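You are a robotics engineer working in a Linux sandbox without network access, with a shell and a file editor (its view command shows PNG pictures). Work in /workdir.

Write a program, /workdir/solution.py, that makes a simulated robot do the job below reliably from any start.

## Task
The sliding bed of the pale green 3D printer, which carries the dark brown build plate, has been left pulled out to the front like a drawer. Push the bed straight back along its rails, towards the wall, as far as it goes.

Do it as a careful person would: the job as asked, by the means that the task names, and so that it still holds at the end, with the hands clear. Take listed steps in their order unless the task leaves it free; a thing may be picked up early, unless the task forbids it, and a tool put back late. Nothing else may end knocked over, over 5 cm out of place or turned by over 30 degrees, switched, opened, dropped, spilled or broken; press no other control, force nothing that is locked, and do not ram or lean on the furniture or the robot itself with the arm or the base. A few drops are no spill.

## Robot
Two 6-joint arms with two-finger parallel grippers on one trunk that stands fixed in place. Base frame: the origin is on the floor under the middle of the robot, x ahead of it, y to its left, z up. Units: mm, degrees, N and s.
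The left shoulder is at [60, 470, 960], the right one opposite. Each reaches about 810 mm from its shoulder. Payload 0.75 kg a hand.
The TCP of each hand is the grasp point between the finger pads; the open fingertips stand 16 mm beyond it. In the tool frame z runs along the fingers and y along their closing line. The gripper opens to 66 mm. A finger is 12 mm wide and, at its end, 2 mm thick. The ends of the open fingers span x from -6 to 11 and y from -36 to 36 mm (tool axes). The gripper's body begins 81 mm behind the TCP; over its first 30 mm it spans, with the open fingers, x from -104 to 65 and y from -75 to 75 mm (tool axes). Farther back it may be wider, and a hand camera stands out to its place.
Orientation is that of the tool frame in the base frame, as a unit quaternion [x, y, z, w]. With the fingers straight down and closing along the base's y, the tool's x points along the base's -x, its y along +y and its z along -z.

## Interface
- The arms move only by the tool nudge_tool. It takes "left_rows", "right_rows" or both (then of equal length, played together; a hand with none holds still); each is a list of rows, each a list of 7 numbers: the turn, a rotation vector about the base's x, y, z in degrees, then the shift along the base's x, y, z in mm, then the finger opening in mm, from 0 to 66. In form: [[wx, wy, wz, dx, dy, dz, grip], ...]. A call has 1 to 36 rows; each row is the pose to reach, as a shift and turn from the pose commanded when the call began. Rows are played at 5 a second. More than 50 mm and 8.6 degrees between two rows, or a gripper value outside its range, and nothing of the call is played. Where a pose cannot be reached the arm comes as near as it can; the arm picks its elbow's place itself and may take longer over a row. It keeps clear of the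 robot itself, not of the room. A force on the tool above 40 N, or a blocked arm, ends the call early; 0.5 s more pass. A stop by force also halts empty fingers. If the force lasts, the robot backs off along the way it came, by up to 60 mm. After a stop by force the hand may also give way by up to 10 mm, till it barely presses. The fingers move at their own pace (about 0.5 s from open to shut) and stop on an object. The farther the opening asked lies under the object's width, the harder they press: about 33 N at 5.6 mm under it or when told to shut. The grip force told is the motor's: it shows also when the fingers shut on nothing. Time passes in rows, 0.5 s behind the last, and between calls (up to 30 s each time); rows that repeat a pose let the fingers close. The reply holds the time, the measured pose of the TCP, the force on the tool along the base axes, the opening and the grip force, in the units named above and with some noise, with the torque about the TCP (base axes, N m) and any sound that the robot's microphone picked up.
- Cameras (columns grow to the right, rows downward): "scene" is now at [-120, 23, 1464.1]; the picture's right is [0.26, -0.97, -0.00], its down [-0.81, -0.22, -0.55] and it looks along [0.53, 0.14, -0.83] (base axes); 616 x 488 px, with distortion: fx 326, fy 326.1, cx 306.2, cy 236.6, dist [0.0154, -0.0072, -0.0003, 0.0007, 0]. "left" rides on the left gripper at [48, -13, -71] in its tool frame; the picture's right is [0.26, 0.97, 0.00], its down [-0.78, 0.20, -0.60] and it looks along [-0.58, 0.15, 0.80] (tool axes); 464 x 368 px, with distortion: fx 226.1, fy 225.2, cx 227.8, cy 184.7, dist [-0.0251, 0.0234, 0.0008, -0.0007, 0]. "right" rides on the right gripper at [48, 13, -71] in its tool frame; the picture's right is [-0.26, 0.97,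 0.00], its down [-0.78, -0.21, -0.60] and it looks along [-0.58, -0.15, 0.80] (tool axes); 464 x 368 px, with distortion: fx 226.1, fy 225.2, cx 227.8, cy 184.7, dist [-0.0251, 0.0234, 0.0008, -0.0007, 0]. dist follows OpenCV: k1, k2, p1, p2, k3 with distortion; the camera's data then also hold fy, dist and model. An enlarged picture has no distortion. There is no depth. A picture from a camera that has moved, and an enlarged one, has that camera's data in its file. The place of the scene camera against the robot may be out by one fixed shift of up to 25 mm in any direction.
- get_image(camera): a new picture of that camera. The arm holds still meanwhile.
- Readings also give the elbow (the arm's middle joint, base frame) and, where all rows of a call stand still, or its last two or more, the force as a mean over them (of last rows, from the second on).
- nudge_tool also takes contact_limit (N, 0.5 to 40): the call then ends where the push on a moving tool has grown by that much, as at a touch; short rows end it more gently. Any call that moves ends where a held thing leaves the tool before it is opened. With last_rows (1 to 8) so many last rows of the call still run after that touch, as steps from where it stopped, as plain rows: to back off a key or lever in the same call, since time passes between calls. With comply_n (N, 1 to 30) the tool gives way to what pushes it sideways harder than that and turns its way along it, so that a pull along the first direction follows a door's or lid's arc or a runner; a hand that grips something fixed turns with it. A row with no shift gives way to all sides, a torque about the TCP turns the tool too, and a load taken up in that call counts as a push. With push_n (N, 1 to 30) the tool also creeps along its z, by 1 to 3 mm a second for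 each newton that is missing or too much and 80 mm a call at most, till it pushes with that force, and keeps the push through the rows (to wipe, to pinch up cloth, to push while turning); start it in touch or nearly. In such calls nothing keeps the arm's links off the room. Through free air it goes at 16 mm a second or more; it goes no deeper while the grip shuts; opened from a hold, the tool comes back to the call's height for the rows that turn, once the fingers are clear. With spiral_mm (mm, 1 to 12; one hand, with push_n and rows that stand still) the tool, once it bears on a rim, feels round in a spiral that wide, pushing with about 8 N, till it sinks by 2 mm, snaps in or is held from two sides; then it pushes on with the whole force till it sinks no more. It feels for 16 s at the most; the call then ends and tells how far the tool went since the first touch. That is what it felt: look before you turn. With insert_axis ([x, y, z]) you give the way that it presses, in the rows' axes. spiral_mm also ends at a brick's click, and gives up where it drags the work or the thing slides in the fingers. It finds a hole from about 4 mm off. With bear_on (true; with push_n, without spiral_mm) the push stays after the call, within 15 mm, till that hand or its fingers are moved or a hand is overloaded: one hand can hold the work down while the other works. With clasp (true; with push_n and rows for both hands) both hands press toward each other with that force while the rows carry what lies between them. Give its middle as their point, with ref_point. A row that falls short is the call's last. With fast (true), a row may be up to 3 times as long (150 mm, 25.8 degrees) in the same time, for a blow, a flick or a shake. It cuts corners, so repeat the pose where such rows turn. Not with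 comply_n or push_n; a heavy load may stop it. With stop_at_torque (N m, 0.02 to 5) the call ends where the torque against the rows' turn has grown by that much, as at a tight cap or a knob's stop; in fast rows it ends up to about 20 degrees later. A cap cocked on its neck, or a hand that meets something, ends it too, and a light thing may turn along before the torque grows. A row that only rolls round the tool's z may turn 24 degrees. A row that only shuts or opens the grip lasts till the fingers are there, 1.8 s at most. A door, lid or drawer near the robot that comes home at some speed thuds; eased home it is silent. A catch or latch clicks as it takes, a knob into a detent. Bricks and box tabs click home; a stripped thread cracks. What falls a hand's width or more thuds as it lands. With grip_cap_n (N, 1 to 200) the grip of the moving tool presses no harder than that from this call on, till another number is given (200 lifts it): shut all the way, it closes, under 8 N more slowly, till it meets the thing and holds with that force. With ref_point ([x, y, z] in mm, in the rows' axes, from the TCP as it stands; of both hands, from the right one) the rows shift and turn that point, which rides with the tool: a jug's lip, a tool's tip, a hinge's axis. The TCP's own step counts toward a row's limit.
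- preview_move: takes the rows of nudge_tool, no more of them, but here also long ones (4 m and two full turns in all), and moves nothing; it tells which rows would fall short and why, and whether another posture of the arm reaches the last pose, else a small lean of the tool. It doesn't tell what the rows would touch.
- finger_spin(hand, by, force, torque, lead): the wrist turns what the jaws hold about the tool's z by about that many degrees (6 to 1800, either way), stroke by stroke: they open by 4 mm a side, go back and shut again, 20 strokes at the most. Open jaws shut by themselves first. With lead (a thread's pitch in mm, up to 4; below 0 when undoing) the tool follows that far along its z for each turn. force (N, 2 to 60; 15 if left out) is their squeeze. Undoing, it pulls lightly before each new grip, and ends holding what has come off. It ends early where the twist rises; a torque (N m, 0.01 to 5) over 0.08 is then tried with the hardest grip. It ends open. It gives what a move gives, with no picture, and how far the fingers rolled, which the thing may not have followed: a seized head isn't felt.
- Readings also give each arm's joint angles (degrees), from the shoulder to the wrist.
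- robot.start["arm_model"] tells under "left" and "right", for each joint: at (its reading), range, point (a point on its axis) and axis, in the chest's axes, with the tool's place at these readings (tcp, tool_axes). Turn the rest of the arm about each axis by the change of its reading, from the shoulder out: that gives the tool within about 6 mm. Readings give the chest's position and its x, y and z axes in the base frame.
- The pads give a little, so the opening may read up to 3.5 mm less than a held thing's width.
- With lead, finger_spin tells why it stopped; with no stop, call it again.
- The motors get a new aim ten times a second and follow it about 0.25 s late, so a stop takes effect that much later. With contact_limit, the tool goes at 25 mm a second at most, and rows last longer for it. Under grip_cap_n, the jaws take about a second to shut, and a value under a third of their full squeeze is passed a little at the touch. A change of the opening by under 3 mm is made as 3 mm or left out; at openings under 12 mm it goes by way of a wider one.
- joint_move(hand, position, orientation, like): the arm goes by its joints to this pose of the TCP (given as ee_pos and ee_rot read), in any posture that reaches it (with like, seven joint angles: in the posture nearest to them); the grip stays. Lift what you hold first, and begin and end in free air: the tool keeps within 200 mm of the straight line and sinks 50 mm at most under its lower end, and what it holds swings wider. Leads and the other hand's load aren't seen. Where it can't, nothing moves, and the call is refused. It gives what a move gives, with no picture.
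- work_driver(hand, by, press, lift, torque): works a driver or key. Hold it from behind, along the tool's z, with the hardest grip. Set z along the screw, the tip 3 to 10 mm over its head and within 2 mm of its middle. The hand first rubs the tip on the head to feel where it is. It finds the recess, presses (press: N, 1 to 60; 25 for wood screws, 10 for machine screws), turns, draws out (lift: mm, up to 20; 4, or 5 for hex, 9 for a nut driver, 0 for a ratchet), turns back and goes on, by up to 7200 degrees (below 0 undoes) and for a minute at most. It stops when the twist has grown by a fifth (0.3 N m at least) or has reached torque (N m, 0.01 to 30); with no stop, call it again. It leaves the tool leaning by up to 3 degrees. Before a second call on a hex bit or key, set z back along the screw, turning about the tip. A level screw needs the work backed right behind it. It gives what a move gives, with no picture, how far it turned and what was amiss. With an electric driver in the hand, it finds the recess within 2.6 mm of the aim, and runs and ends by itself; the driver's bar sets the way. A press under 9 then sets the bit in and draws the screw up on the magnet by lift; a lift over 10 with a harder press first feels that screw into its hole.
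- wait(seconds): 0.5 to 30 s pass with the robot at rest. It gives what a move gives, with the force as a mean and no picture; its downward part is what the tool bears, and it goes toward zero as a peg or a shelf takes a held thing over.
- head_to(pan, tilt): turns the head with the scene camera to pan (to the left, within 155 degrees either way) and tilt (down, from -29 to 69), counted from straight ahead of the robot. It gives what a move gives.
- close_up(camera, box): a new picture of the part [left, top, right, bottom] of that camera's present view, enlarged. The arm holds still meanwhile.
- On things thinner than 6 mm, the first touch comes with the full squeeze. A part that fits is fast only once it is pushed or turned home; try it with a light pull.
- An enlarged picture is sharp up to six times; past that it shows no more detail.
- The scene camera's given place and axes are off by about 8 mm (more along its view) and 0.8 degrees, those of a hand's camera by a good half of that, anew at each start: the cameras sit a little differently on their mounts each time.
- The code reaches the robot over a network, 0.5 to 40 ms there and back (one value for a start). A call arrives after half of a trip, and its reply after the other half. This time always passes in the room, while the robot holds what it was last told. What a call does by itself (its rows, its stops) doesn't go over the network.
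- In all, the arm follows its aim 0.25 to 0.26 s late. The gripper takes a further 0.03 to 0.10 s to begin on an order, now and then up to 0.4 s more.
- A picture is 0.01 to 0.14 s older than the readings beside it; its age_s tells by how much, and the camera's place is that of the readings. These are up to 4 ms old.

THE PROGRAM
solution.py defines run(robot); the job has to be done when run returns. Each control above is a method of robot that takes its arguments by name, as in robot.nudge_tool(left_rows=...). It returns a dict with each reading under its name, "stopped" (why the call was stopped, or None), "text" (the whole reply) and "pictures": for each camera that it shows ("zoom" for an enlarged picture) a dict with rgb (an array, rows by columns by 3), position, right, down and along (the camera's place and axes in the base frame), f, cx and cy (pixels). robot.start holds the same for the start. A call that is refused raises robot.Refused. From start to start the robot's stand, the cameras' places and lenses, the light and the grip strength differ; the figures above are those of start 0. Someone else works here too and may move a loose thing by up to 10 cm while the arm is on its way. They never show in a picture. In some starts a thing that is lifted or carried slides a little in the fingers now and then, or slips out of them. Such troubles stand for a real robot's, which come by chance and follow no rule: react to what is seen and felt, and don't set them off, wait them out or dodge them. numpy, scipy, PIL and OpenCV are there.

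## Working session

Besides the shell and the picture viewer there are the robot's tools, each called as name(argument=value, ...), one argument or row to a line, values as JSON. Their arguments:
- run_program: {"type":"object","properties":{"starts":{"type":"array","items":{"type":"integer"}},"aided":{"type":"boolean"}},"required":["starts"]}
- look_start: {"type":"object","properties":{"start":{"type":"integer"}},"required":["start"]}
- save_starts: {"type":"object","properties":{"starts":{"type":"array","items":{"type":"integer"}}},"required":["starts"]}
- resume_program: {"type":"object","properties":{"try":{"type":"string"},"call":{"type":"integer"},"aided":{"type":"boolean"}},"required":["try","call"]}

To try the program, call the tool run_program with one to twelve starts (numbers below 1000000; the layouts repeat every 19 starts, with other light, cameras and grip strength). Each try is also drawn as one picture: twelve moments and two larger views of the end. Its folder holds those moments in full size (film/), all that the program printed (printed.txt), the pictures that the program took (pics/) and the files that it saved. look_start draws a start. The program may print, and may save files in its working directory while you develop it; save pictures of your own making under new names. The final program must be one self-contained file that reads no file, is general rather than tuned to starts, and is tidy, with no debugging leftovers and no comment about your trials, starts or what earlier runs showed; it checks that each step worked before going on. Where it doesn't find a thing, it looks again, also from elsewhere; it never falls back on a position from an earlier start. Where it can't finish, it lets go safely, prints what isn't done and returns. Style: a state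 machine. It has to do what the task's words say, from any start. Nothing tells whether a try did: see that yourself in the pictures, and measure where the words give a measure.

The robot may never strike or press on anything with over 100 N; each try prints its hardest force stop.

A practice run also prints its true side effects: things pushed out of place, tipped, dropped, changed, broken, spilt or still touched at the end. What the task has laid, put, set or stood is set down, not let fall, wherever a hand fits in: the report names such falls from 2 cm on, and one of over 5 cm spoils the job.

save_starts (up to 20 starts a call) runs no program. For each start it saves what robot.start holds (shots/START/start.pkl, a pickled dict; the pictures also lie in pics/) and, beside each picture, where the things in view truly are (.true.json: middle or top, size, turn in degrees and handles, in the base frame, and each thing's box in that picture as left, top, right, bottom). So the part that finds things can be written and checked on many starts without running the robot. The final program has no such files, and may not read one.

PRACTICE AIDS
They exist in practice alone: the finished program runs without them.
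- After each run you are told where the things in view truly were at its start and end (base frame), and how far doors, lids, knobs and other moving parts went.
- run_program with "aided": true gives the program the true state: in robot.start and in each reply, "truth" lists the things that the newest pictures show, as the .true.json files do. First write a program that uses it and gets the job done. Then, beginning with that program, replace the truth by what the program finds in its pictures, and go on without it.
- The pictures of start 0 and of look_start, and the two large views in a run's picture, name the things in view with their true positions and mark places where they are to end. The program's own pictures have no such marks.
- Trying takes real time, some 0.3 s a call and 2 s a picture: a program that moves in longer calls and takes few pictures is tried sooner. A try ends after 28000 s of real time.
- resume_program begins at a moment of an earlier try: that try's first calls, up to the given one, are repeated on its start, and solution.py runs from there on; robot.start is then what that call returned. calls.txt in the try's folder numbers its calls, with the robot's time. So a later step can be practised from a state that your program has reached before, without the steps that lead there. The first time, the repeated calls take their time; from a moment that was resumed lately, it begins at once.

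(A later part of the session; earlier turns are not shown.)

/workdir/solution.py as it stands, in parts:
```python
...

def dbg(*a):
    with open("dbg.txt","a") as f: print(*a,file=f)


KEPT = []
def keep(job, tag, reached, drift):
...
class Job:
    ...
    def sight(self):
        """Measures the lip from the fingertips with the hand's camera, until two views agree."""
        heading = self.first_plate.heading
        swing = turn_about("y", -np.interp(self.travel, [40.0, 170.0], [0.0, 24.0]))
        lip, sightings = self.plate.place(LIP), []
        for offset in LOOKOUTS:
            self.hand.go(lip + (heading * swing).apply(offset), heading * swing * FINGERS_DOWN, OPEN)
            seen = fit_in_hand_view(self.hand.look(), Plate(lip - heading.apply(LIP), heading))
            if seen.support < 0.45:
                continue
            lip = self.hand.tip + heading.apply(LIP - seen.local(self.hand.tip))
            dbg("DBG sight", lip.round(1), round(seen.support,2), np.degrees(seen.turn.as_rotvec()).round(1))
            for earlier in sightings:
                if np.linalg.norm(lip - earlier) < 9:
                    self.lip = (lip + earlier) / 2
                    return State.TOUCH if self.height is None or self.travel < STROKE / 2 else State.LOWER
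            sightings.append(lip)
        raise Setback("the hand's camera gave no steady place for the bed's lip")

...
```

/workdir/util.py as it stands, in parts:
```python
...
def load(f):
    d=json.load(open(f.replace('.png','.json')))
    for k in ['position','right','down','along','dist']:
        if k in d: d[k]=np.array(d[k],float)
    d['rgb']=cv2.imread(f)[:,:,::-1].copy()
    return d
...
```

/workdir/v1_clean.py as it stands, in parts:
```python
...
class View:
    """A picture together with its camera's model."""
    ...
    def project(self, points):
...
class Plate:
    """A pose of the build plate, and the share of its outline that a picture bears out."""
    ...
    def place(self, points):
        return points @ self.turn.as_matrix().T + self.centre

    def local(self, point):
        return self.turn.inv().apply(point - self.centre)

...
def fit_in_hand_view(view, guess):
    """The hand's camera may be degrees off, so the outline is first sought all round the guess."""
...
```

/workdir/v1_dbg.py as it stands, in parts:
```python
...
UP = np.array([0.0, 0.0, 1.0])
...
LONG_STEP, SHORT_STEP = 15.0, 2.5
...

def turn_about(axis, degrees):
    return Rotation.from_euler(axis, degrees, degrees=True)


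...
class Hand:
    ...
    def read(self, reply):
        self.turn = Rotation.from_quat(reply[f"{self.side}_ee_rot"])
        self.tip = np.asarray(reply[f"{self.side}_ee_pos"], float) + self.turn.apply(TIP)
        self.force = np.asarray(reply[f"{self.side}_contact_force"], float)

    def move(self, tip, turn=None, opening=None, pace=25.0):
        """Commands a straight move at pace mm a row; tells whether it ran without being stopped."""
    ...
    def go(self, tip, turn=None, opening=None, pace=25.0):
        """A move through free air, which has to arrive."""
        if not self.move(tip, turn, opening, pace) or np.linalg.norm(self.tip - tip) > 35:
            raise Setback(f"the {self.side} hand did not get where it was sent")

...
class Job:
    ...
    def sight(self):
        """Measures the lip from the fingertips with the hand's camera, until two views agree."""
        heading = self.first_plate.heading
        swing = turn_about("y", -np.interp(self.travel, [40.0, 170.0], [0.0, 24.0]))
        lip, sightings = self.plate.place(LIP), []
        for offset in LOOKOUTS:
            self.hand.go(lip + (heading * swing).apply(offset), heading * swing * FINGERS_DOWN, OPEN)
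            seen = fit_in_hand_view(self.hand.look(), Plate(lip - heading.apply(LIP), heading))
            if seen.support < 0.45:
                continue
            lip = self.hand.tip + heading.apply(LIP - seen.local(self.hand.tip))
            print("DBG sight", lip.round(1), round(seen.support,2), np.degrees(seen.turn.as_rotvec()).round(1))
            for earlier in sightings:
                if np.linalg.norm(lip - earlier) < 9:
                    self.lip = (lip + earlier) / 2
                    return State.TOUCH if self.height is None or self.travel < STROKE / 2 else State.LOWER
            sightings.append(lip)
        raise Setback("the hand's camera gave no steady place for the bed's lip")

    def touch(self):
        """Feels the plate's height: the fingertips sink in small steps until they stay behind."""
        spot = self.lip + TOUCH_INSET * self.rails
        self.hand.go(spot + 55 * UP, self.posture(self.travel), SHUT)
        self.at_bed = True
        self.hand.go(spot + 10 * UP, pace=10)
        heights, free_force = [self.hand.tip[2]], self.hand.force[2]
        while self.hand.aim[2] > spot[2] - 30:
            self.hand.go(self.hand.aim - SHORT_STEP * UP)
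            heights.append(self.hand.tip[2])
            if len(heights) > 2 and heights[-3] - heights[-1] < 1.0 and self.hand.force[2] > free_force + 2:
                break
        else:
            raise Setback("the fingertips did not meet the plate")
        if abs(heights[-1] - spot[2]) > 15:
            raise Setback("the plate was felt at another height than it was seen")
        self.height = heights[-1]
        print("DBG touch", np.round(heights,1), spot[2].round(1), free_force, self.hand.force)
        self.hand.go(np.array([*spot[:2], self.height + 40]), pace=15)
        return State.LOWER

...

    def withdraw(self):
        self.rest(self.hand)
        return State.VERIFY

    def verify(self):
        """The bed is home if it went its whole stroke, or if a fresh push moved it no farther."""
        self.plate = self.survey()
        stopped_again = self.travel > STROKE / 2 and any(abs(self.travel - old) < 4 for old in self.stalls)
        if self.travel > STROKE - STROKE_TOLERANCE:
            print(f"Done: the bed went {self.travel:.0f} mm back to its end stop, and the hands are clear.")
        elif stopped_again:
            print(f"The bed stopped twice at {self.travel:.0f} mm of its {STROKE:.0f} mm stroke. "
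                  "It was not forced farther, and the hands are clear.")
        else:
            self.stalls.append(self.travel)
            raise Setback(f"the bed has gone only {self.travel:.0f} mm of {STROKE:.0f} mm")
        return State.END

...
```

run_program(
  starts=[10,4,9],
)

```text
start 10: the program ran to its end; ended at 66 s after 70 calls; force stops 0; side effects: none; picture: runs/010_start10/film.png
truly, at the start (base frame, mm): printer bed middle [415.0, 106.0, 836.0], slid to -50.0 (shut -50.0, open 160.0); printer park key middle [300.0, -112.0, 845.0], slid to -0.0 (shut 0.0, open 2.0); printer heat key middle [300.0, -92.0, 845.0], slid to -0.0 (shut 0.0, open 2.0); printer model key middle [300.0, -72.0, 845.0], slid to -0.0 (shut 0.0, open 2.0); printer print key middle [300.0, -52.0, 845.0], slid to -0.0 (shut 0.0, open 2.0); filament spool middle [435.0, -266.0, 951.0], turned -90.0 degrees; textured build plate middle [408.0, 105.0, 845.0], turned -90.0 degrees; filament offcut middle [300.0, -26.0, 819.0], turned -85.0 degrees; dryer tube middle [437.0, -179.0, 1184.0]; outer left roller middle [496.0, -214.0, 860.0], turned to -0.6 degrees (shut 0.0, open 360.0); printer power switch middle [470.0, -47.0, 794.0], turned to 14.0 degrees (shut -14.0, open 14.0); small zip bag middle [457.0, -111.0, 765.0], turned -90.0 degrees; print head middle [558.0, 51.0, 1120.0], slid to -0.0 (shut -180.0, open 75.0); left feeder spindle middle [490.0, -231.0, 1184.0], turned to -0.0 degrees (shut 0.0, open 360.0); dryer run key middle [373.0, -315.0, 816.0], slid to -0.0 (shut 0.0, open 2.0); printer gantry middle [599.0, 95.0, 1085.0], slid to 200.0 (shut 0.0, open 210.0)
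truly, at the end (base frame, mm): printer bed middle [625.0, 106.0, 836.0], slid to 160.0 (shut -50.0, open 160.0); dryer door middle [381.0, -392.0, 958.0], turned to 0.0 degrees (shut 0.0, open 92.0); printer park key middle [300.0, -112.0, 845.0], slid to -0.0 (shut 0.0, open 2.0); filament spool middle [435.0, -266.0, 951.0], turned -90.0 degrees; printer heat key middle [300.0, -92.0, 845.0], slid to -0.0 (shut 0.0, open 2.0); dryer tube middle [437.0, -179.0, 1184.0]; printer model key middle [300.0, -72.0, 845.0], slid to -0.0 (shut 0.0, open 2.0); printer print key middle [300.0, -52.0, 845.0], slid to -0.0 (shut 0.0, open 2.0); left unload key middle [402.0, -261.0, 1299.0], slid to -0.0 (shut 0.0, open 2.0); dryer run key middle [373.0, -315.0, 816.0], slid to -0.0 (shut 0.0, open 2.0); right unload key middle [402.0, -332.0, 1299.0], slid to -0.0 (shut 0.0, open 2.0); dryer plus key middle [373.0, -337.0, 816.0], slid to -0.0 (shut 0.0, open 2.0); dryer tube middle [434.0, -438.0, 1169.0]; dryer minus key middle [373.0, -359.0, 816.0], slid to -0.0 (shut 0.0, open 2.0); left feed key middle [402.0, -261.0, 1325.0], slid to -0.0 (shut 0.0, open 2.0); dryer stop key middle [373.0, -381.0, 816.0], slid to -0.0 (shut 0.0, open 2.0)
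truly, parts that move: printer bed slides from -50 (shut) to 160 (open) mm: -50 at the start, -50 to 160 on the way, 160 at the end; printer park key slides from 0 (shut) to 2 (open) mm: -0 at the start, -0 to -0 on the way, -0 at the end; printer heat key slides from 0 (shut) to 2 (open) mm: -0 at the start, -0 to -0 on the way, -0 at the end; printer model key slides from 0 (shut) to 2 (open) mm: -0 at the start, -0 to -0 on the way, -0 at the end; printer print key slides from 0 (shut) to 2 (open) mm: -0 at the start, -0 to -0 on the way, -0 at the end; outer left roller turns from 0 (shut) to 360 (open) degrees: -0.6 at the start, -0.6 to -0.6 on the way, -0.6 at the end; printer power switch turns from -14 (shut) to 14 (open) degrees: 14 at the start, 14 to 14 on the way, 14 at the end; print head slides from -180 (shut) to 75 (open) mm: -0 at the start, -0 to -0 on the way, -0 at the end
Done: the bed went 212 mm back to its end stop, and the hands are clear.

start 4: the program ran to its end; ended at 59 s after 61 calls; force stops 0; side effects: none; picture: runs/010_start4/film.png
truly, at the start (base frame, mm): printer bed middle [365.0, 56.0, 836.0], slid to -50.0 (shut -50.0, open 160.0); textured build plate middle [358.0, 55.0, 845.0], turned -90.0 degrees; printer heat key middle [250.0, -142.0, 845.0], slid to -0.0 (shut 0.0, open 2.0); printer park key middle [250.0, -162.0, 845.0], slid to -0.0 (shut 0.0, open 2.0); printer model key middle [250.0, -122.0, 845.0], slid to -0.0 (shut 0.0, open 2.0); printer print key middle [250.0, -102.0, 845.0], slid to -0.0 (shut 0.0, open 2.0); dryer tube middle [387.0, -229.0, 1184.0]; filament offcut middle [250.0, -76.0, 819.0], turned -85.0 degrees; filament spool middle [385.0, -316.0, 951.0], turned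 -90.0 degrees; print head middle [508.0, 1.0, 1120.0], slid to -0.0 (shut -180.0, open 75.0); printer gantry middle [549.0, 45.0, 1085.0], slid to 200.0 (shut 0.0, open 210.0); left feeder spindle middle [440.0, -281.0, 1184.0], turned to -0.0 degrees (shut 0.0, open 360.0); outer left roller middle [446.0, -264.0, 860.0], turned to -0.6 degrees (shut 0.0, open 360.0); printer power switch middle [420.0, -97.0, 794.0], turned to 14.0 degrees (shut -14.0, open 14.0); purge curl middle [480.0, 238.0, 782.0], turned -162.0 degrees; filament spool middle [493.0, -316.0, 951.0], turned -90.0 degrees
truly, at the end (base frame, mm): printer bed middle [575.0, 56.0, 836.0], slid to 160.0 (shut -50.0, open 160.0); printer park key middle [250.0, -162.0, 845.0], slid to -0.0 (shut 0.0, open 2.0); printer heat key middle [250.0, -142.0, 845.0], slid to -0.0 (shut 0.0, open 2.0); filament spool middle [385.0, -316.0, 951.0], turned -90.0 degrees; dryer tube middle [387.0, -229.0, 1184.0]; dryer door middle [331.0, -442.0, 958.0], turned to 0.0 degrees (shut 0.0, open 92.0); printer model key middle [250.0, -122.0, 845.0], slid to -0.0 (shut 0.0, open 2.0); printer print key middle [250.0, -102.0, 845.0], slid to -0.0 (shut 0.0, open 2.0); left unload key middle [352.0, -312.0, 1299.0], slid to -0.0 (shut 0.0, open 2.0); left feeder spindle middle [440.0, -281.0, 1184.0], turned to -0.0 degrees (shut 0.0, open 360.0); dryer run key middle [323.0, -365.0, 816.0], slid to -0.0 (shut 0.0, open 2.0); dryer plus key middle [323.0, -387.0, 816.0], slid to -0.0 (shut 0.0, open 2.0); right unload key middle [352.0, -383.0, 1299.0], slid to -0.0 (shut 0.0, open 2.0); left feed key middle [352.0, -312.0, 1325.0], slid to -0.0 (shut 0.0, open 2.0); dryer minus key middle [323.0, -409.0, 816.0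], slid to -0.0 (shut 0.0, open 2.0); dryer tube middle [384.0, -488.0, 1169.0]
truly, parts that move: printer bed slides from -50 (shut) to 160 (open) mm: -50 at the start, -50 to 160 on the way, 160 at the end; printer heat key slides from 0 (shut) to 2 (open) mm: -0 at the start, -0 to -0 on the way, -0 at the end; printer park key slides from 0 (shut) to 2 (open) mm: -0 at the start, -0 to -0 on the way, -0 at the end; printer model key slides from 0 (shut) to 2 (open) mm: -0 at the start, -0 to -0 on the way, -0 at the end; printer print key slides from 0 (shut) to 2 (open) mm: -0 at the start, -0 to -0 on the way, -0 at the end; print head slides from -180 (shut) to 75 (open) mm: -0 at the start, -0 to -0 on the way, -0 at the end; printer gantry slides from 0 (shut) to 210 (open) mm: 200 at the start, 200 to 200 on the way, 200 at the end; left feeder spindle turns from 0 (shut) to 360 (open) degrees: -0 at the start, -0 to -0 on the way, -0 at the end
Done: the bed went 211 mm back to its end stop, and the hands are clear.

start 9: the program ran to its end; ended at 69 s after 73 calls; force stops 0; side effects: none; picture: runs/010_start9/film.png
truly, at the start (base frame, mm): printer bed middle [365.0, 56.0, 836.0], slid to -50.0 (shut -50.0, open 160.0); dryer tube middle [393.0, -210.0, 1186.0]; filament spool middle [385.0, -316.0, 951.0], turned -90.0 degrees; textured build plate middle [358.0, 55.0, 845.0], turned -90.0 degrees; printer park key middle [250.0, -162.0, 845.0], slid to -0.0 (shut 0.0, open 2.0); printer heat key middle [250.0, -142.0, 845.0], slid to -0.0 (shut 0.0, open 2.0); printer model key middle [250.0, -122.0, 845.0], slid to -0.0 (shut 0.0, open 2.0); print head middle [508.0, 1.0, 1119.0], slid to -0.0 (shut -180.0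, open 75.0); printer gantry middle [549.0, 45.0, 1085.0], slid to 200.0 (shut 0.0, open 210.0); dryer tube middle [495.0, -242.0, 1196.0]; feed tube middle [425.0, -147.0, 1283.0]; left unload key middle [352.0, -283.0, 1302.0], slid to -0.0 (shut 0.0, open 2.0); outer left roller middle [446.0, -264.0, 860.0], turned to -0.6 degrees (shut 0.0, open 360.0); filament feeder middle [440.0, -329.0, 1230.0], turned -92.0 degrees; feed tube middle [434.0, -64.0, 1289.0]; left feed key middle [352.0, -281.0, 1328.0], slid to -0.0 (shut 0.0, open 2.0)
truly, at the end (base frame, mm): printer bed middle [575.0, 56.0, 836.0], slid to 160.0 (shut -50.0, open 160.0); printer park key middle [250.0, -162.0, 845.0], slid to -0.0 (shut 0.0, open 2.0); printer heat key middle [250.0, -142.0, 845.0], slid to -0.0 (shut 0.0, open 2.0); filament spool middle [385.0, -316.0, 951.0], turned -90.0 degrees; dryer tube middle [389.0, -219.0, 1183.0]; printer model key middle [250.0, -122.0, 845.0], slid to -0.0 (shut 0.0, open 2.0); dryer door middle [331.0, -442.0, 958.0], turned to 0.0 degrees (shut 0.0, open 92.0); printer print key middle [250.0, -102.0, 845.0], slid to -0.0 (shut 0.0, open 2.0); left unload key middle [352.0, -294.0, 1299.0], slid to -0.0 (shut 0.0, open 2.0); right unload key middle [343.0, -364.0, 1299.0], slid to -0.0 (shut 0.0, open 2.0); dryer run key middle [323.0, -365.0, 816.0], slid to -0.0 (shut 0.0, open 2.0); left feeder spindle middle [443.0, -275.0, 1184.0], turned to 0.0 degrees (shut 0.0, open 360.0); dryer plus key middle [323.0, -387.0, 816.0], slid to -0.0 (shut 0.0, open 2.0); left feed key middle [352.0, -294.0, 1325.0], slid to -0.0 (shut 0.0, open 2.0); right feed key middle [343.0, -364.0, 1325.0], slid to -0.0 (shut 0.0, open 2.0); dryer tube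 middle [381.0, -483.0, 1170.0]
truly, parts that move: printer bed slides from -50 (shut) to 160 (open) mm: -50 at the start, -50 to 160 on the way, 160 at the end; printer park key slides from 0 (shut) to 2 (open) mm: -0 at the start, -0 to -0 on the way, -0 at the end; printer heat key slides from 0 (shut) to 2 (open) mm: -0 at the start, -0 to -0 on the way, -0 at the end; printer model key slides from 0 (shut) to 2 (open) mm: -0 at the start, -0 to -0 on the way, -0 at the end; print head slides from -180 (shut) to 75 (open) mm: -0 at the start, -0 to -0 on the way, -0 at the end; printer gantry slides from 0 (shut) to 210 (open) mm: 200 at the start, 199.9 to 200 on the way, 199.9 at the end; left unload key slides from 0 (shut) to 2 (open) mm: -0 at the start, -0 to -0 on the way, -0 at the end; outer left roller turns from 0 (shut) to 360 (open) degrees: -0.6 at the start, -0.6 to -0.6 on the way, -0.6 at the end
Done: the bed went 210 mm back to its end stop, and the hands are clear.
```

```bash
cd /workdir && cat > depth.py <<'E'
import sys,pickle,glob,numpy as np,cv2
import v1_clean as S
from scipy.spatial.transform import Rotation as R
tiles=[]
for run in sys.argv[1:]:
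    K=pickle.load(open(glob.glob(f'runs/{run}/**/kept.pkl',recursive=True)[0],'rb'))
    print('==',run)
    row=[]
    for k in K:
        v=S.View(k['pic'])
        lip=k['tip']+(np.array([-20,0,0]) if k['tag']=='touch' else np.array([0,0,14]))
        seen=S.fit_in_hand_view(v,S.Plate(lip-S.LIP,R.identity()))
        print(k['tag'],round(k['reached']),np.round(k['drift'],1),'tip-lip',(seen.local(k['tip'])-S.LIP).round(1),'sup',round(seen.support,2),np.degrees(seen.turn.as_rotvec()).round(1))
        im=v.rgb.copy()
        for p in v.project(seen.place(S.OUTLINE)): cv2.circle(im,tuple(int(a) for a in p),1,(255,0,0),-1)
        cv2.circle(im,tuple(int(a) for a in v.project(k['tip'])),2,(0,255,255),-1)
        row.append(im)
    tiles.append(np.hstack([row[0],row[2],row[-1]]))
cv2.imwrite('depth.png',np.vstack(tiles)[:,:,::-1])
E
python depth.py 010_start10 010_start4 010_start9
```

```text
== 010_start10
touch 0 0 tip-lip [  9.4 -26.4  18.7] sup 0.29 [-0.8 -0.7 -1.3]
push -11 [-0.1  4.5 -0.3] tip-lip [ -3.3 -24.3  24.1] sup 0.29 [ 1.5  2.6 11.4]
push 27 [-0.   1.5 -0.8] tip-lip [  4.2 -19.9  38.9] sup 0.27 [ 0.4  0.6 -1.9]
push 73 [-0.   2.  -2.7] tip-lip [ 32.8 -35.2  -4.9] sup 0.29 [-1.  -3.6  1. ]
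push 117 [-0.   1.  -2.8] tip-lip [ 15.3 -14.8  62.4] sup 0.25 [-2.1 -1.1  0.4]
push 161 [ 0.  -0.5 -4.4] tip-lip [ 41.8 -28.5   8.7] sup 0.23 [-1.2 -2.7 14.9]
push 194 [ 0.  -0.8 -1.6] tip-lip [ 41.6 -30.2   7. ] sup 0.27 [-5.6 -0.7 13.4]
push 206 [ 0.  -1.9  3.2] tip-lip [ 43.5 -30.3   5.9] sup 0.25 [-1.2 -2.9 14.8]
push 216 [ 0.  -2.   3.2] tip-lip [ 23.2 -34.8  -0.1] sup 0.29 [-0.1 -1.4 13.7]
== 010_start4
touch 0 0 tip-lip [ 19.  -45.4   3.7] sup 0.23 [ 0.1  1.6 13.6]
push -15 [-0.1  3.8  0.8] tip-lip [17.8 18.3  9.7] sup 0.0 [  4.8   7.8 -10.8]
push 28 [-0.   1.6 -0.7] tip-lip [ 5.3 17.2 18.9] sup 0.0 [-1.2  2.8 -6.7]
push 73 [-0.   1.1 -2.2] tip-lip [-22.3  25.2  34. ] sup 0.0 [ 0.  0. -6.]
push 118 [-0.   1.  -2.3] tip-lip [-12.2  47.6  23.7] sup 0.0 [ 2.8 -1.2 -7.7]
push 162 [-0.   0.1 -2.8] tip-lip [ 16.6 -26.4 -50.5] sup 0.29 [ -0.    0.1 -16.2]
push 194 [ 0.  -0.8 -3.2] tip-lip [ -7.3 -26.8 -51.1] sup 0.29 [ -0.2   0.1 -16.1]
push 204 [ 0.  -1.  -3.2] tip-lip [-24.9 -17.3 -50. ] sup 0.0 [ 0.  0. -6.]
== 010_start9
touch 0 0 tip-lip [19.9 24.1 19.1] sup 0.0 [-0.3  2.6 -5.3]
push -13 [-0.   4.   0.1] tip-lip [-64.3  -3.9 -58.1] sup 0.0 [ 0.7 -0.1 -9.3]
push 28 [-0.   1.2 -0. ] tip-lip [ 10.7  49.2 -14.1] sup 0.0 [-4.3 -1.2 -4.8]
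push 72 [ 0.  -0.6 -0.3] tip-lip [ 4.8 36.6 21.2] sup 0.0 [-0.8 -1.8 -8.6]
push 116 [ 0.  -1.9  0.2] tip-lip [ 14.8 -30.2   9.2] sup 0.27 [-3.1 -3.7 11.6]
push 161 [ 0.  -2.6  0.4] tip-lip [ 88.  -22.1 -53. ] sup 0.0 [ -0.    0.  -21.8]
push 193 [ 0.  -2.  -0.6] tip-lip [ 80.4 -17.3 -53.6] sup 0.27 [ -0.    0.1 -25.4]
push 204 [ 0.  -2.  -0.5] tip-lip [ 29.1 -26.5  13.6] sup 0.25 [-1.  -1.2  9.2]
push 209 [ 0.  -2.6 -2. ] tip-lip [ -3.5 -19.8  32.2] sup 0.28 [-5.3 -5.  11. ]
```

View /workdir/depth.png

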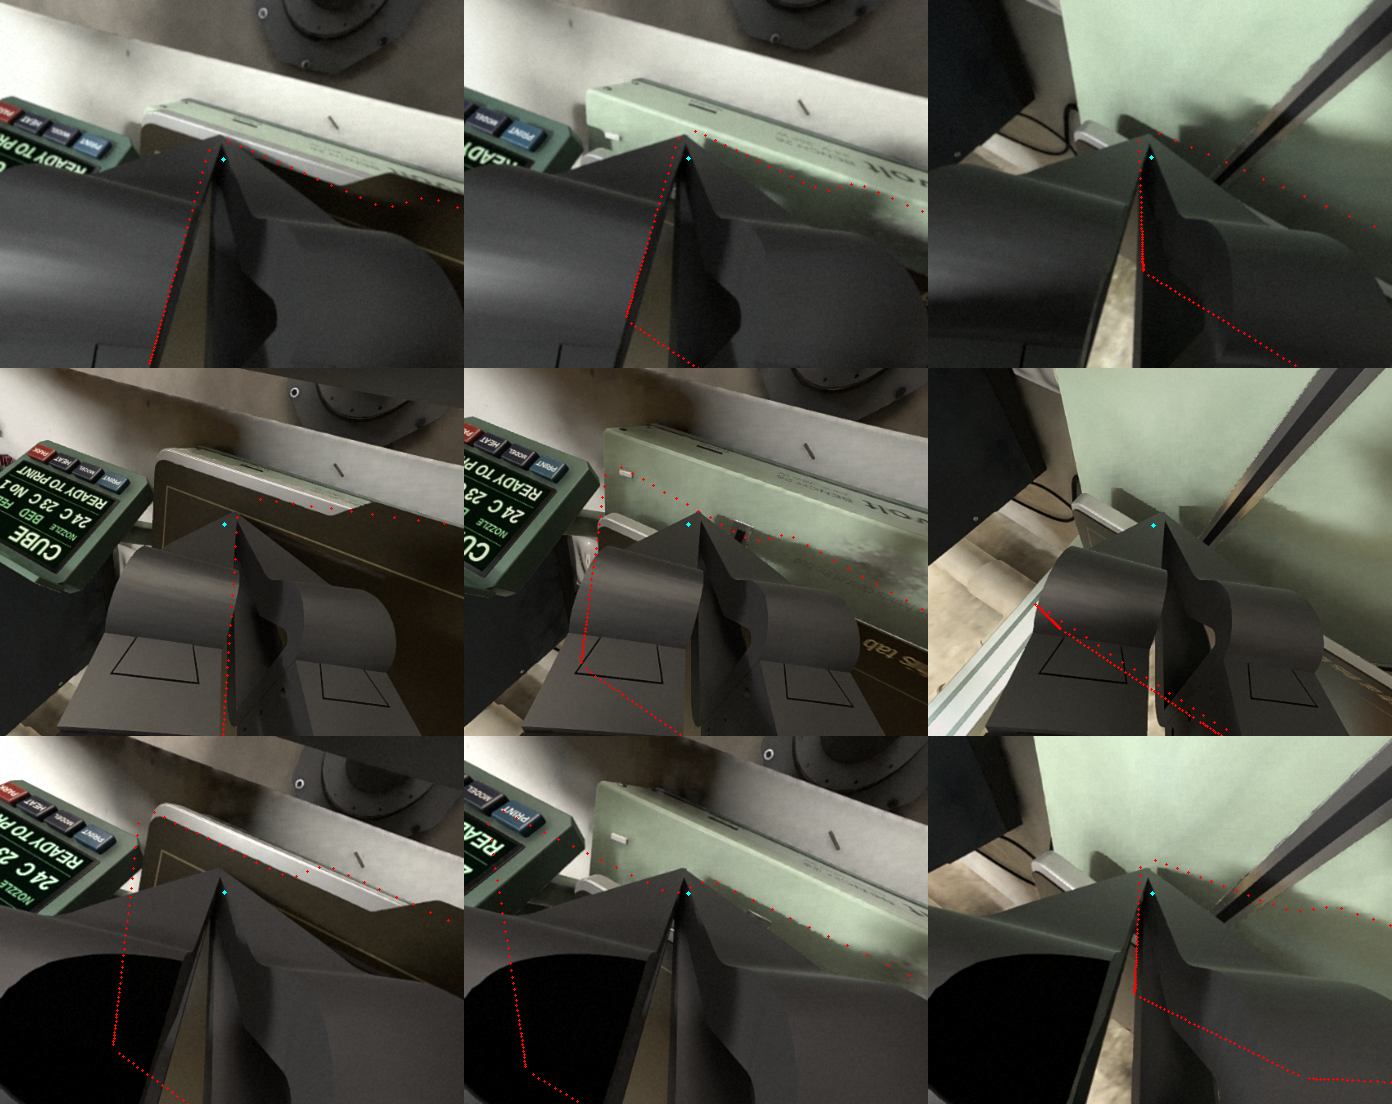

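```bash
cd /workdir && python - <<'E'
s=open('v1_dbg.py').read()
s=s.replace('print("DBG','dbg("DBG')
s=s.replace('def turn_about(','def dbg(*a):\n    with open("dbg.txt","a") as f: print(*a,file=f)\n\n\ndef turn_about(',1)
s=s.replace('''    def withdraw(self):
''','''    def withdraw(self):
        h = self.hand
        end = h.tip.copy()
        h.move(h.tip - 6 * self.rails + 16 * UP, pace=8)
        h.go(end - 6 * self.rails + 50 * UP, pace=10)
        spot = end + 16 * self.rails
        h.go(np.array([*spot[:2], self.height + 35]), pace=10)
        h.go(np.array([*spot[:2], self.height + 12]), pace=10)
        heights, free_force = [h.tip[2]], h.force[2]
        while h.aim[2] > self.height - 40:
            h.go(h.aim - SHORT_STEP * UP)
            heights.append(h.tip[2])
            if len(heights) > 2 and heights[-3] - heights[-1] < 1.0 and h.force[2] > free_force + 2:
                break
        dbg("END", "first", round(self.height, 1), "last", round(heights[-1], 1), "diff", round(heights[-1] - self.height, 1), "true depth", round(heights[-1] - end[2], 1), np.round(heights, 1))
        h.go(h.aim + 30 * UP, pace=10)
''')
s=s.replace("spot + 10 * UP","spot + 18 * UP").replace("spot[2]) > 15","spot[2]) > 24").replace("spot[2] - 30","spot[2] - 36")
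open('solution.py','w').write(s)
E
cp solution.py v1_endtouch.py
```

```text
(no output)
```

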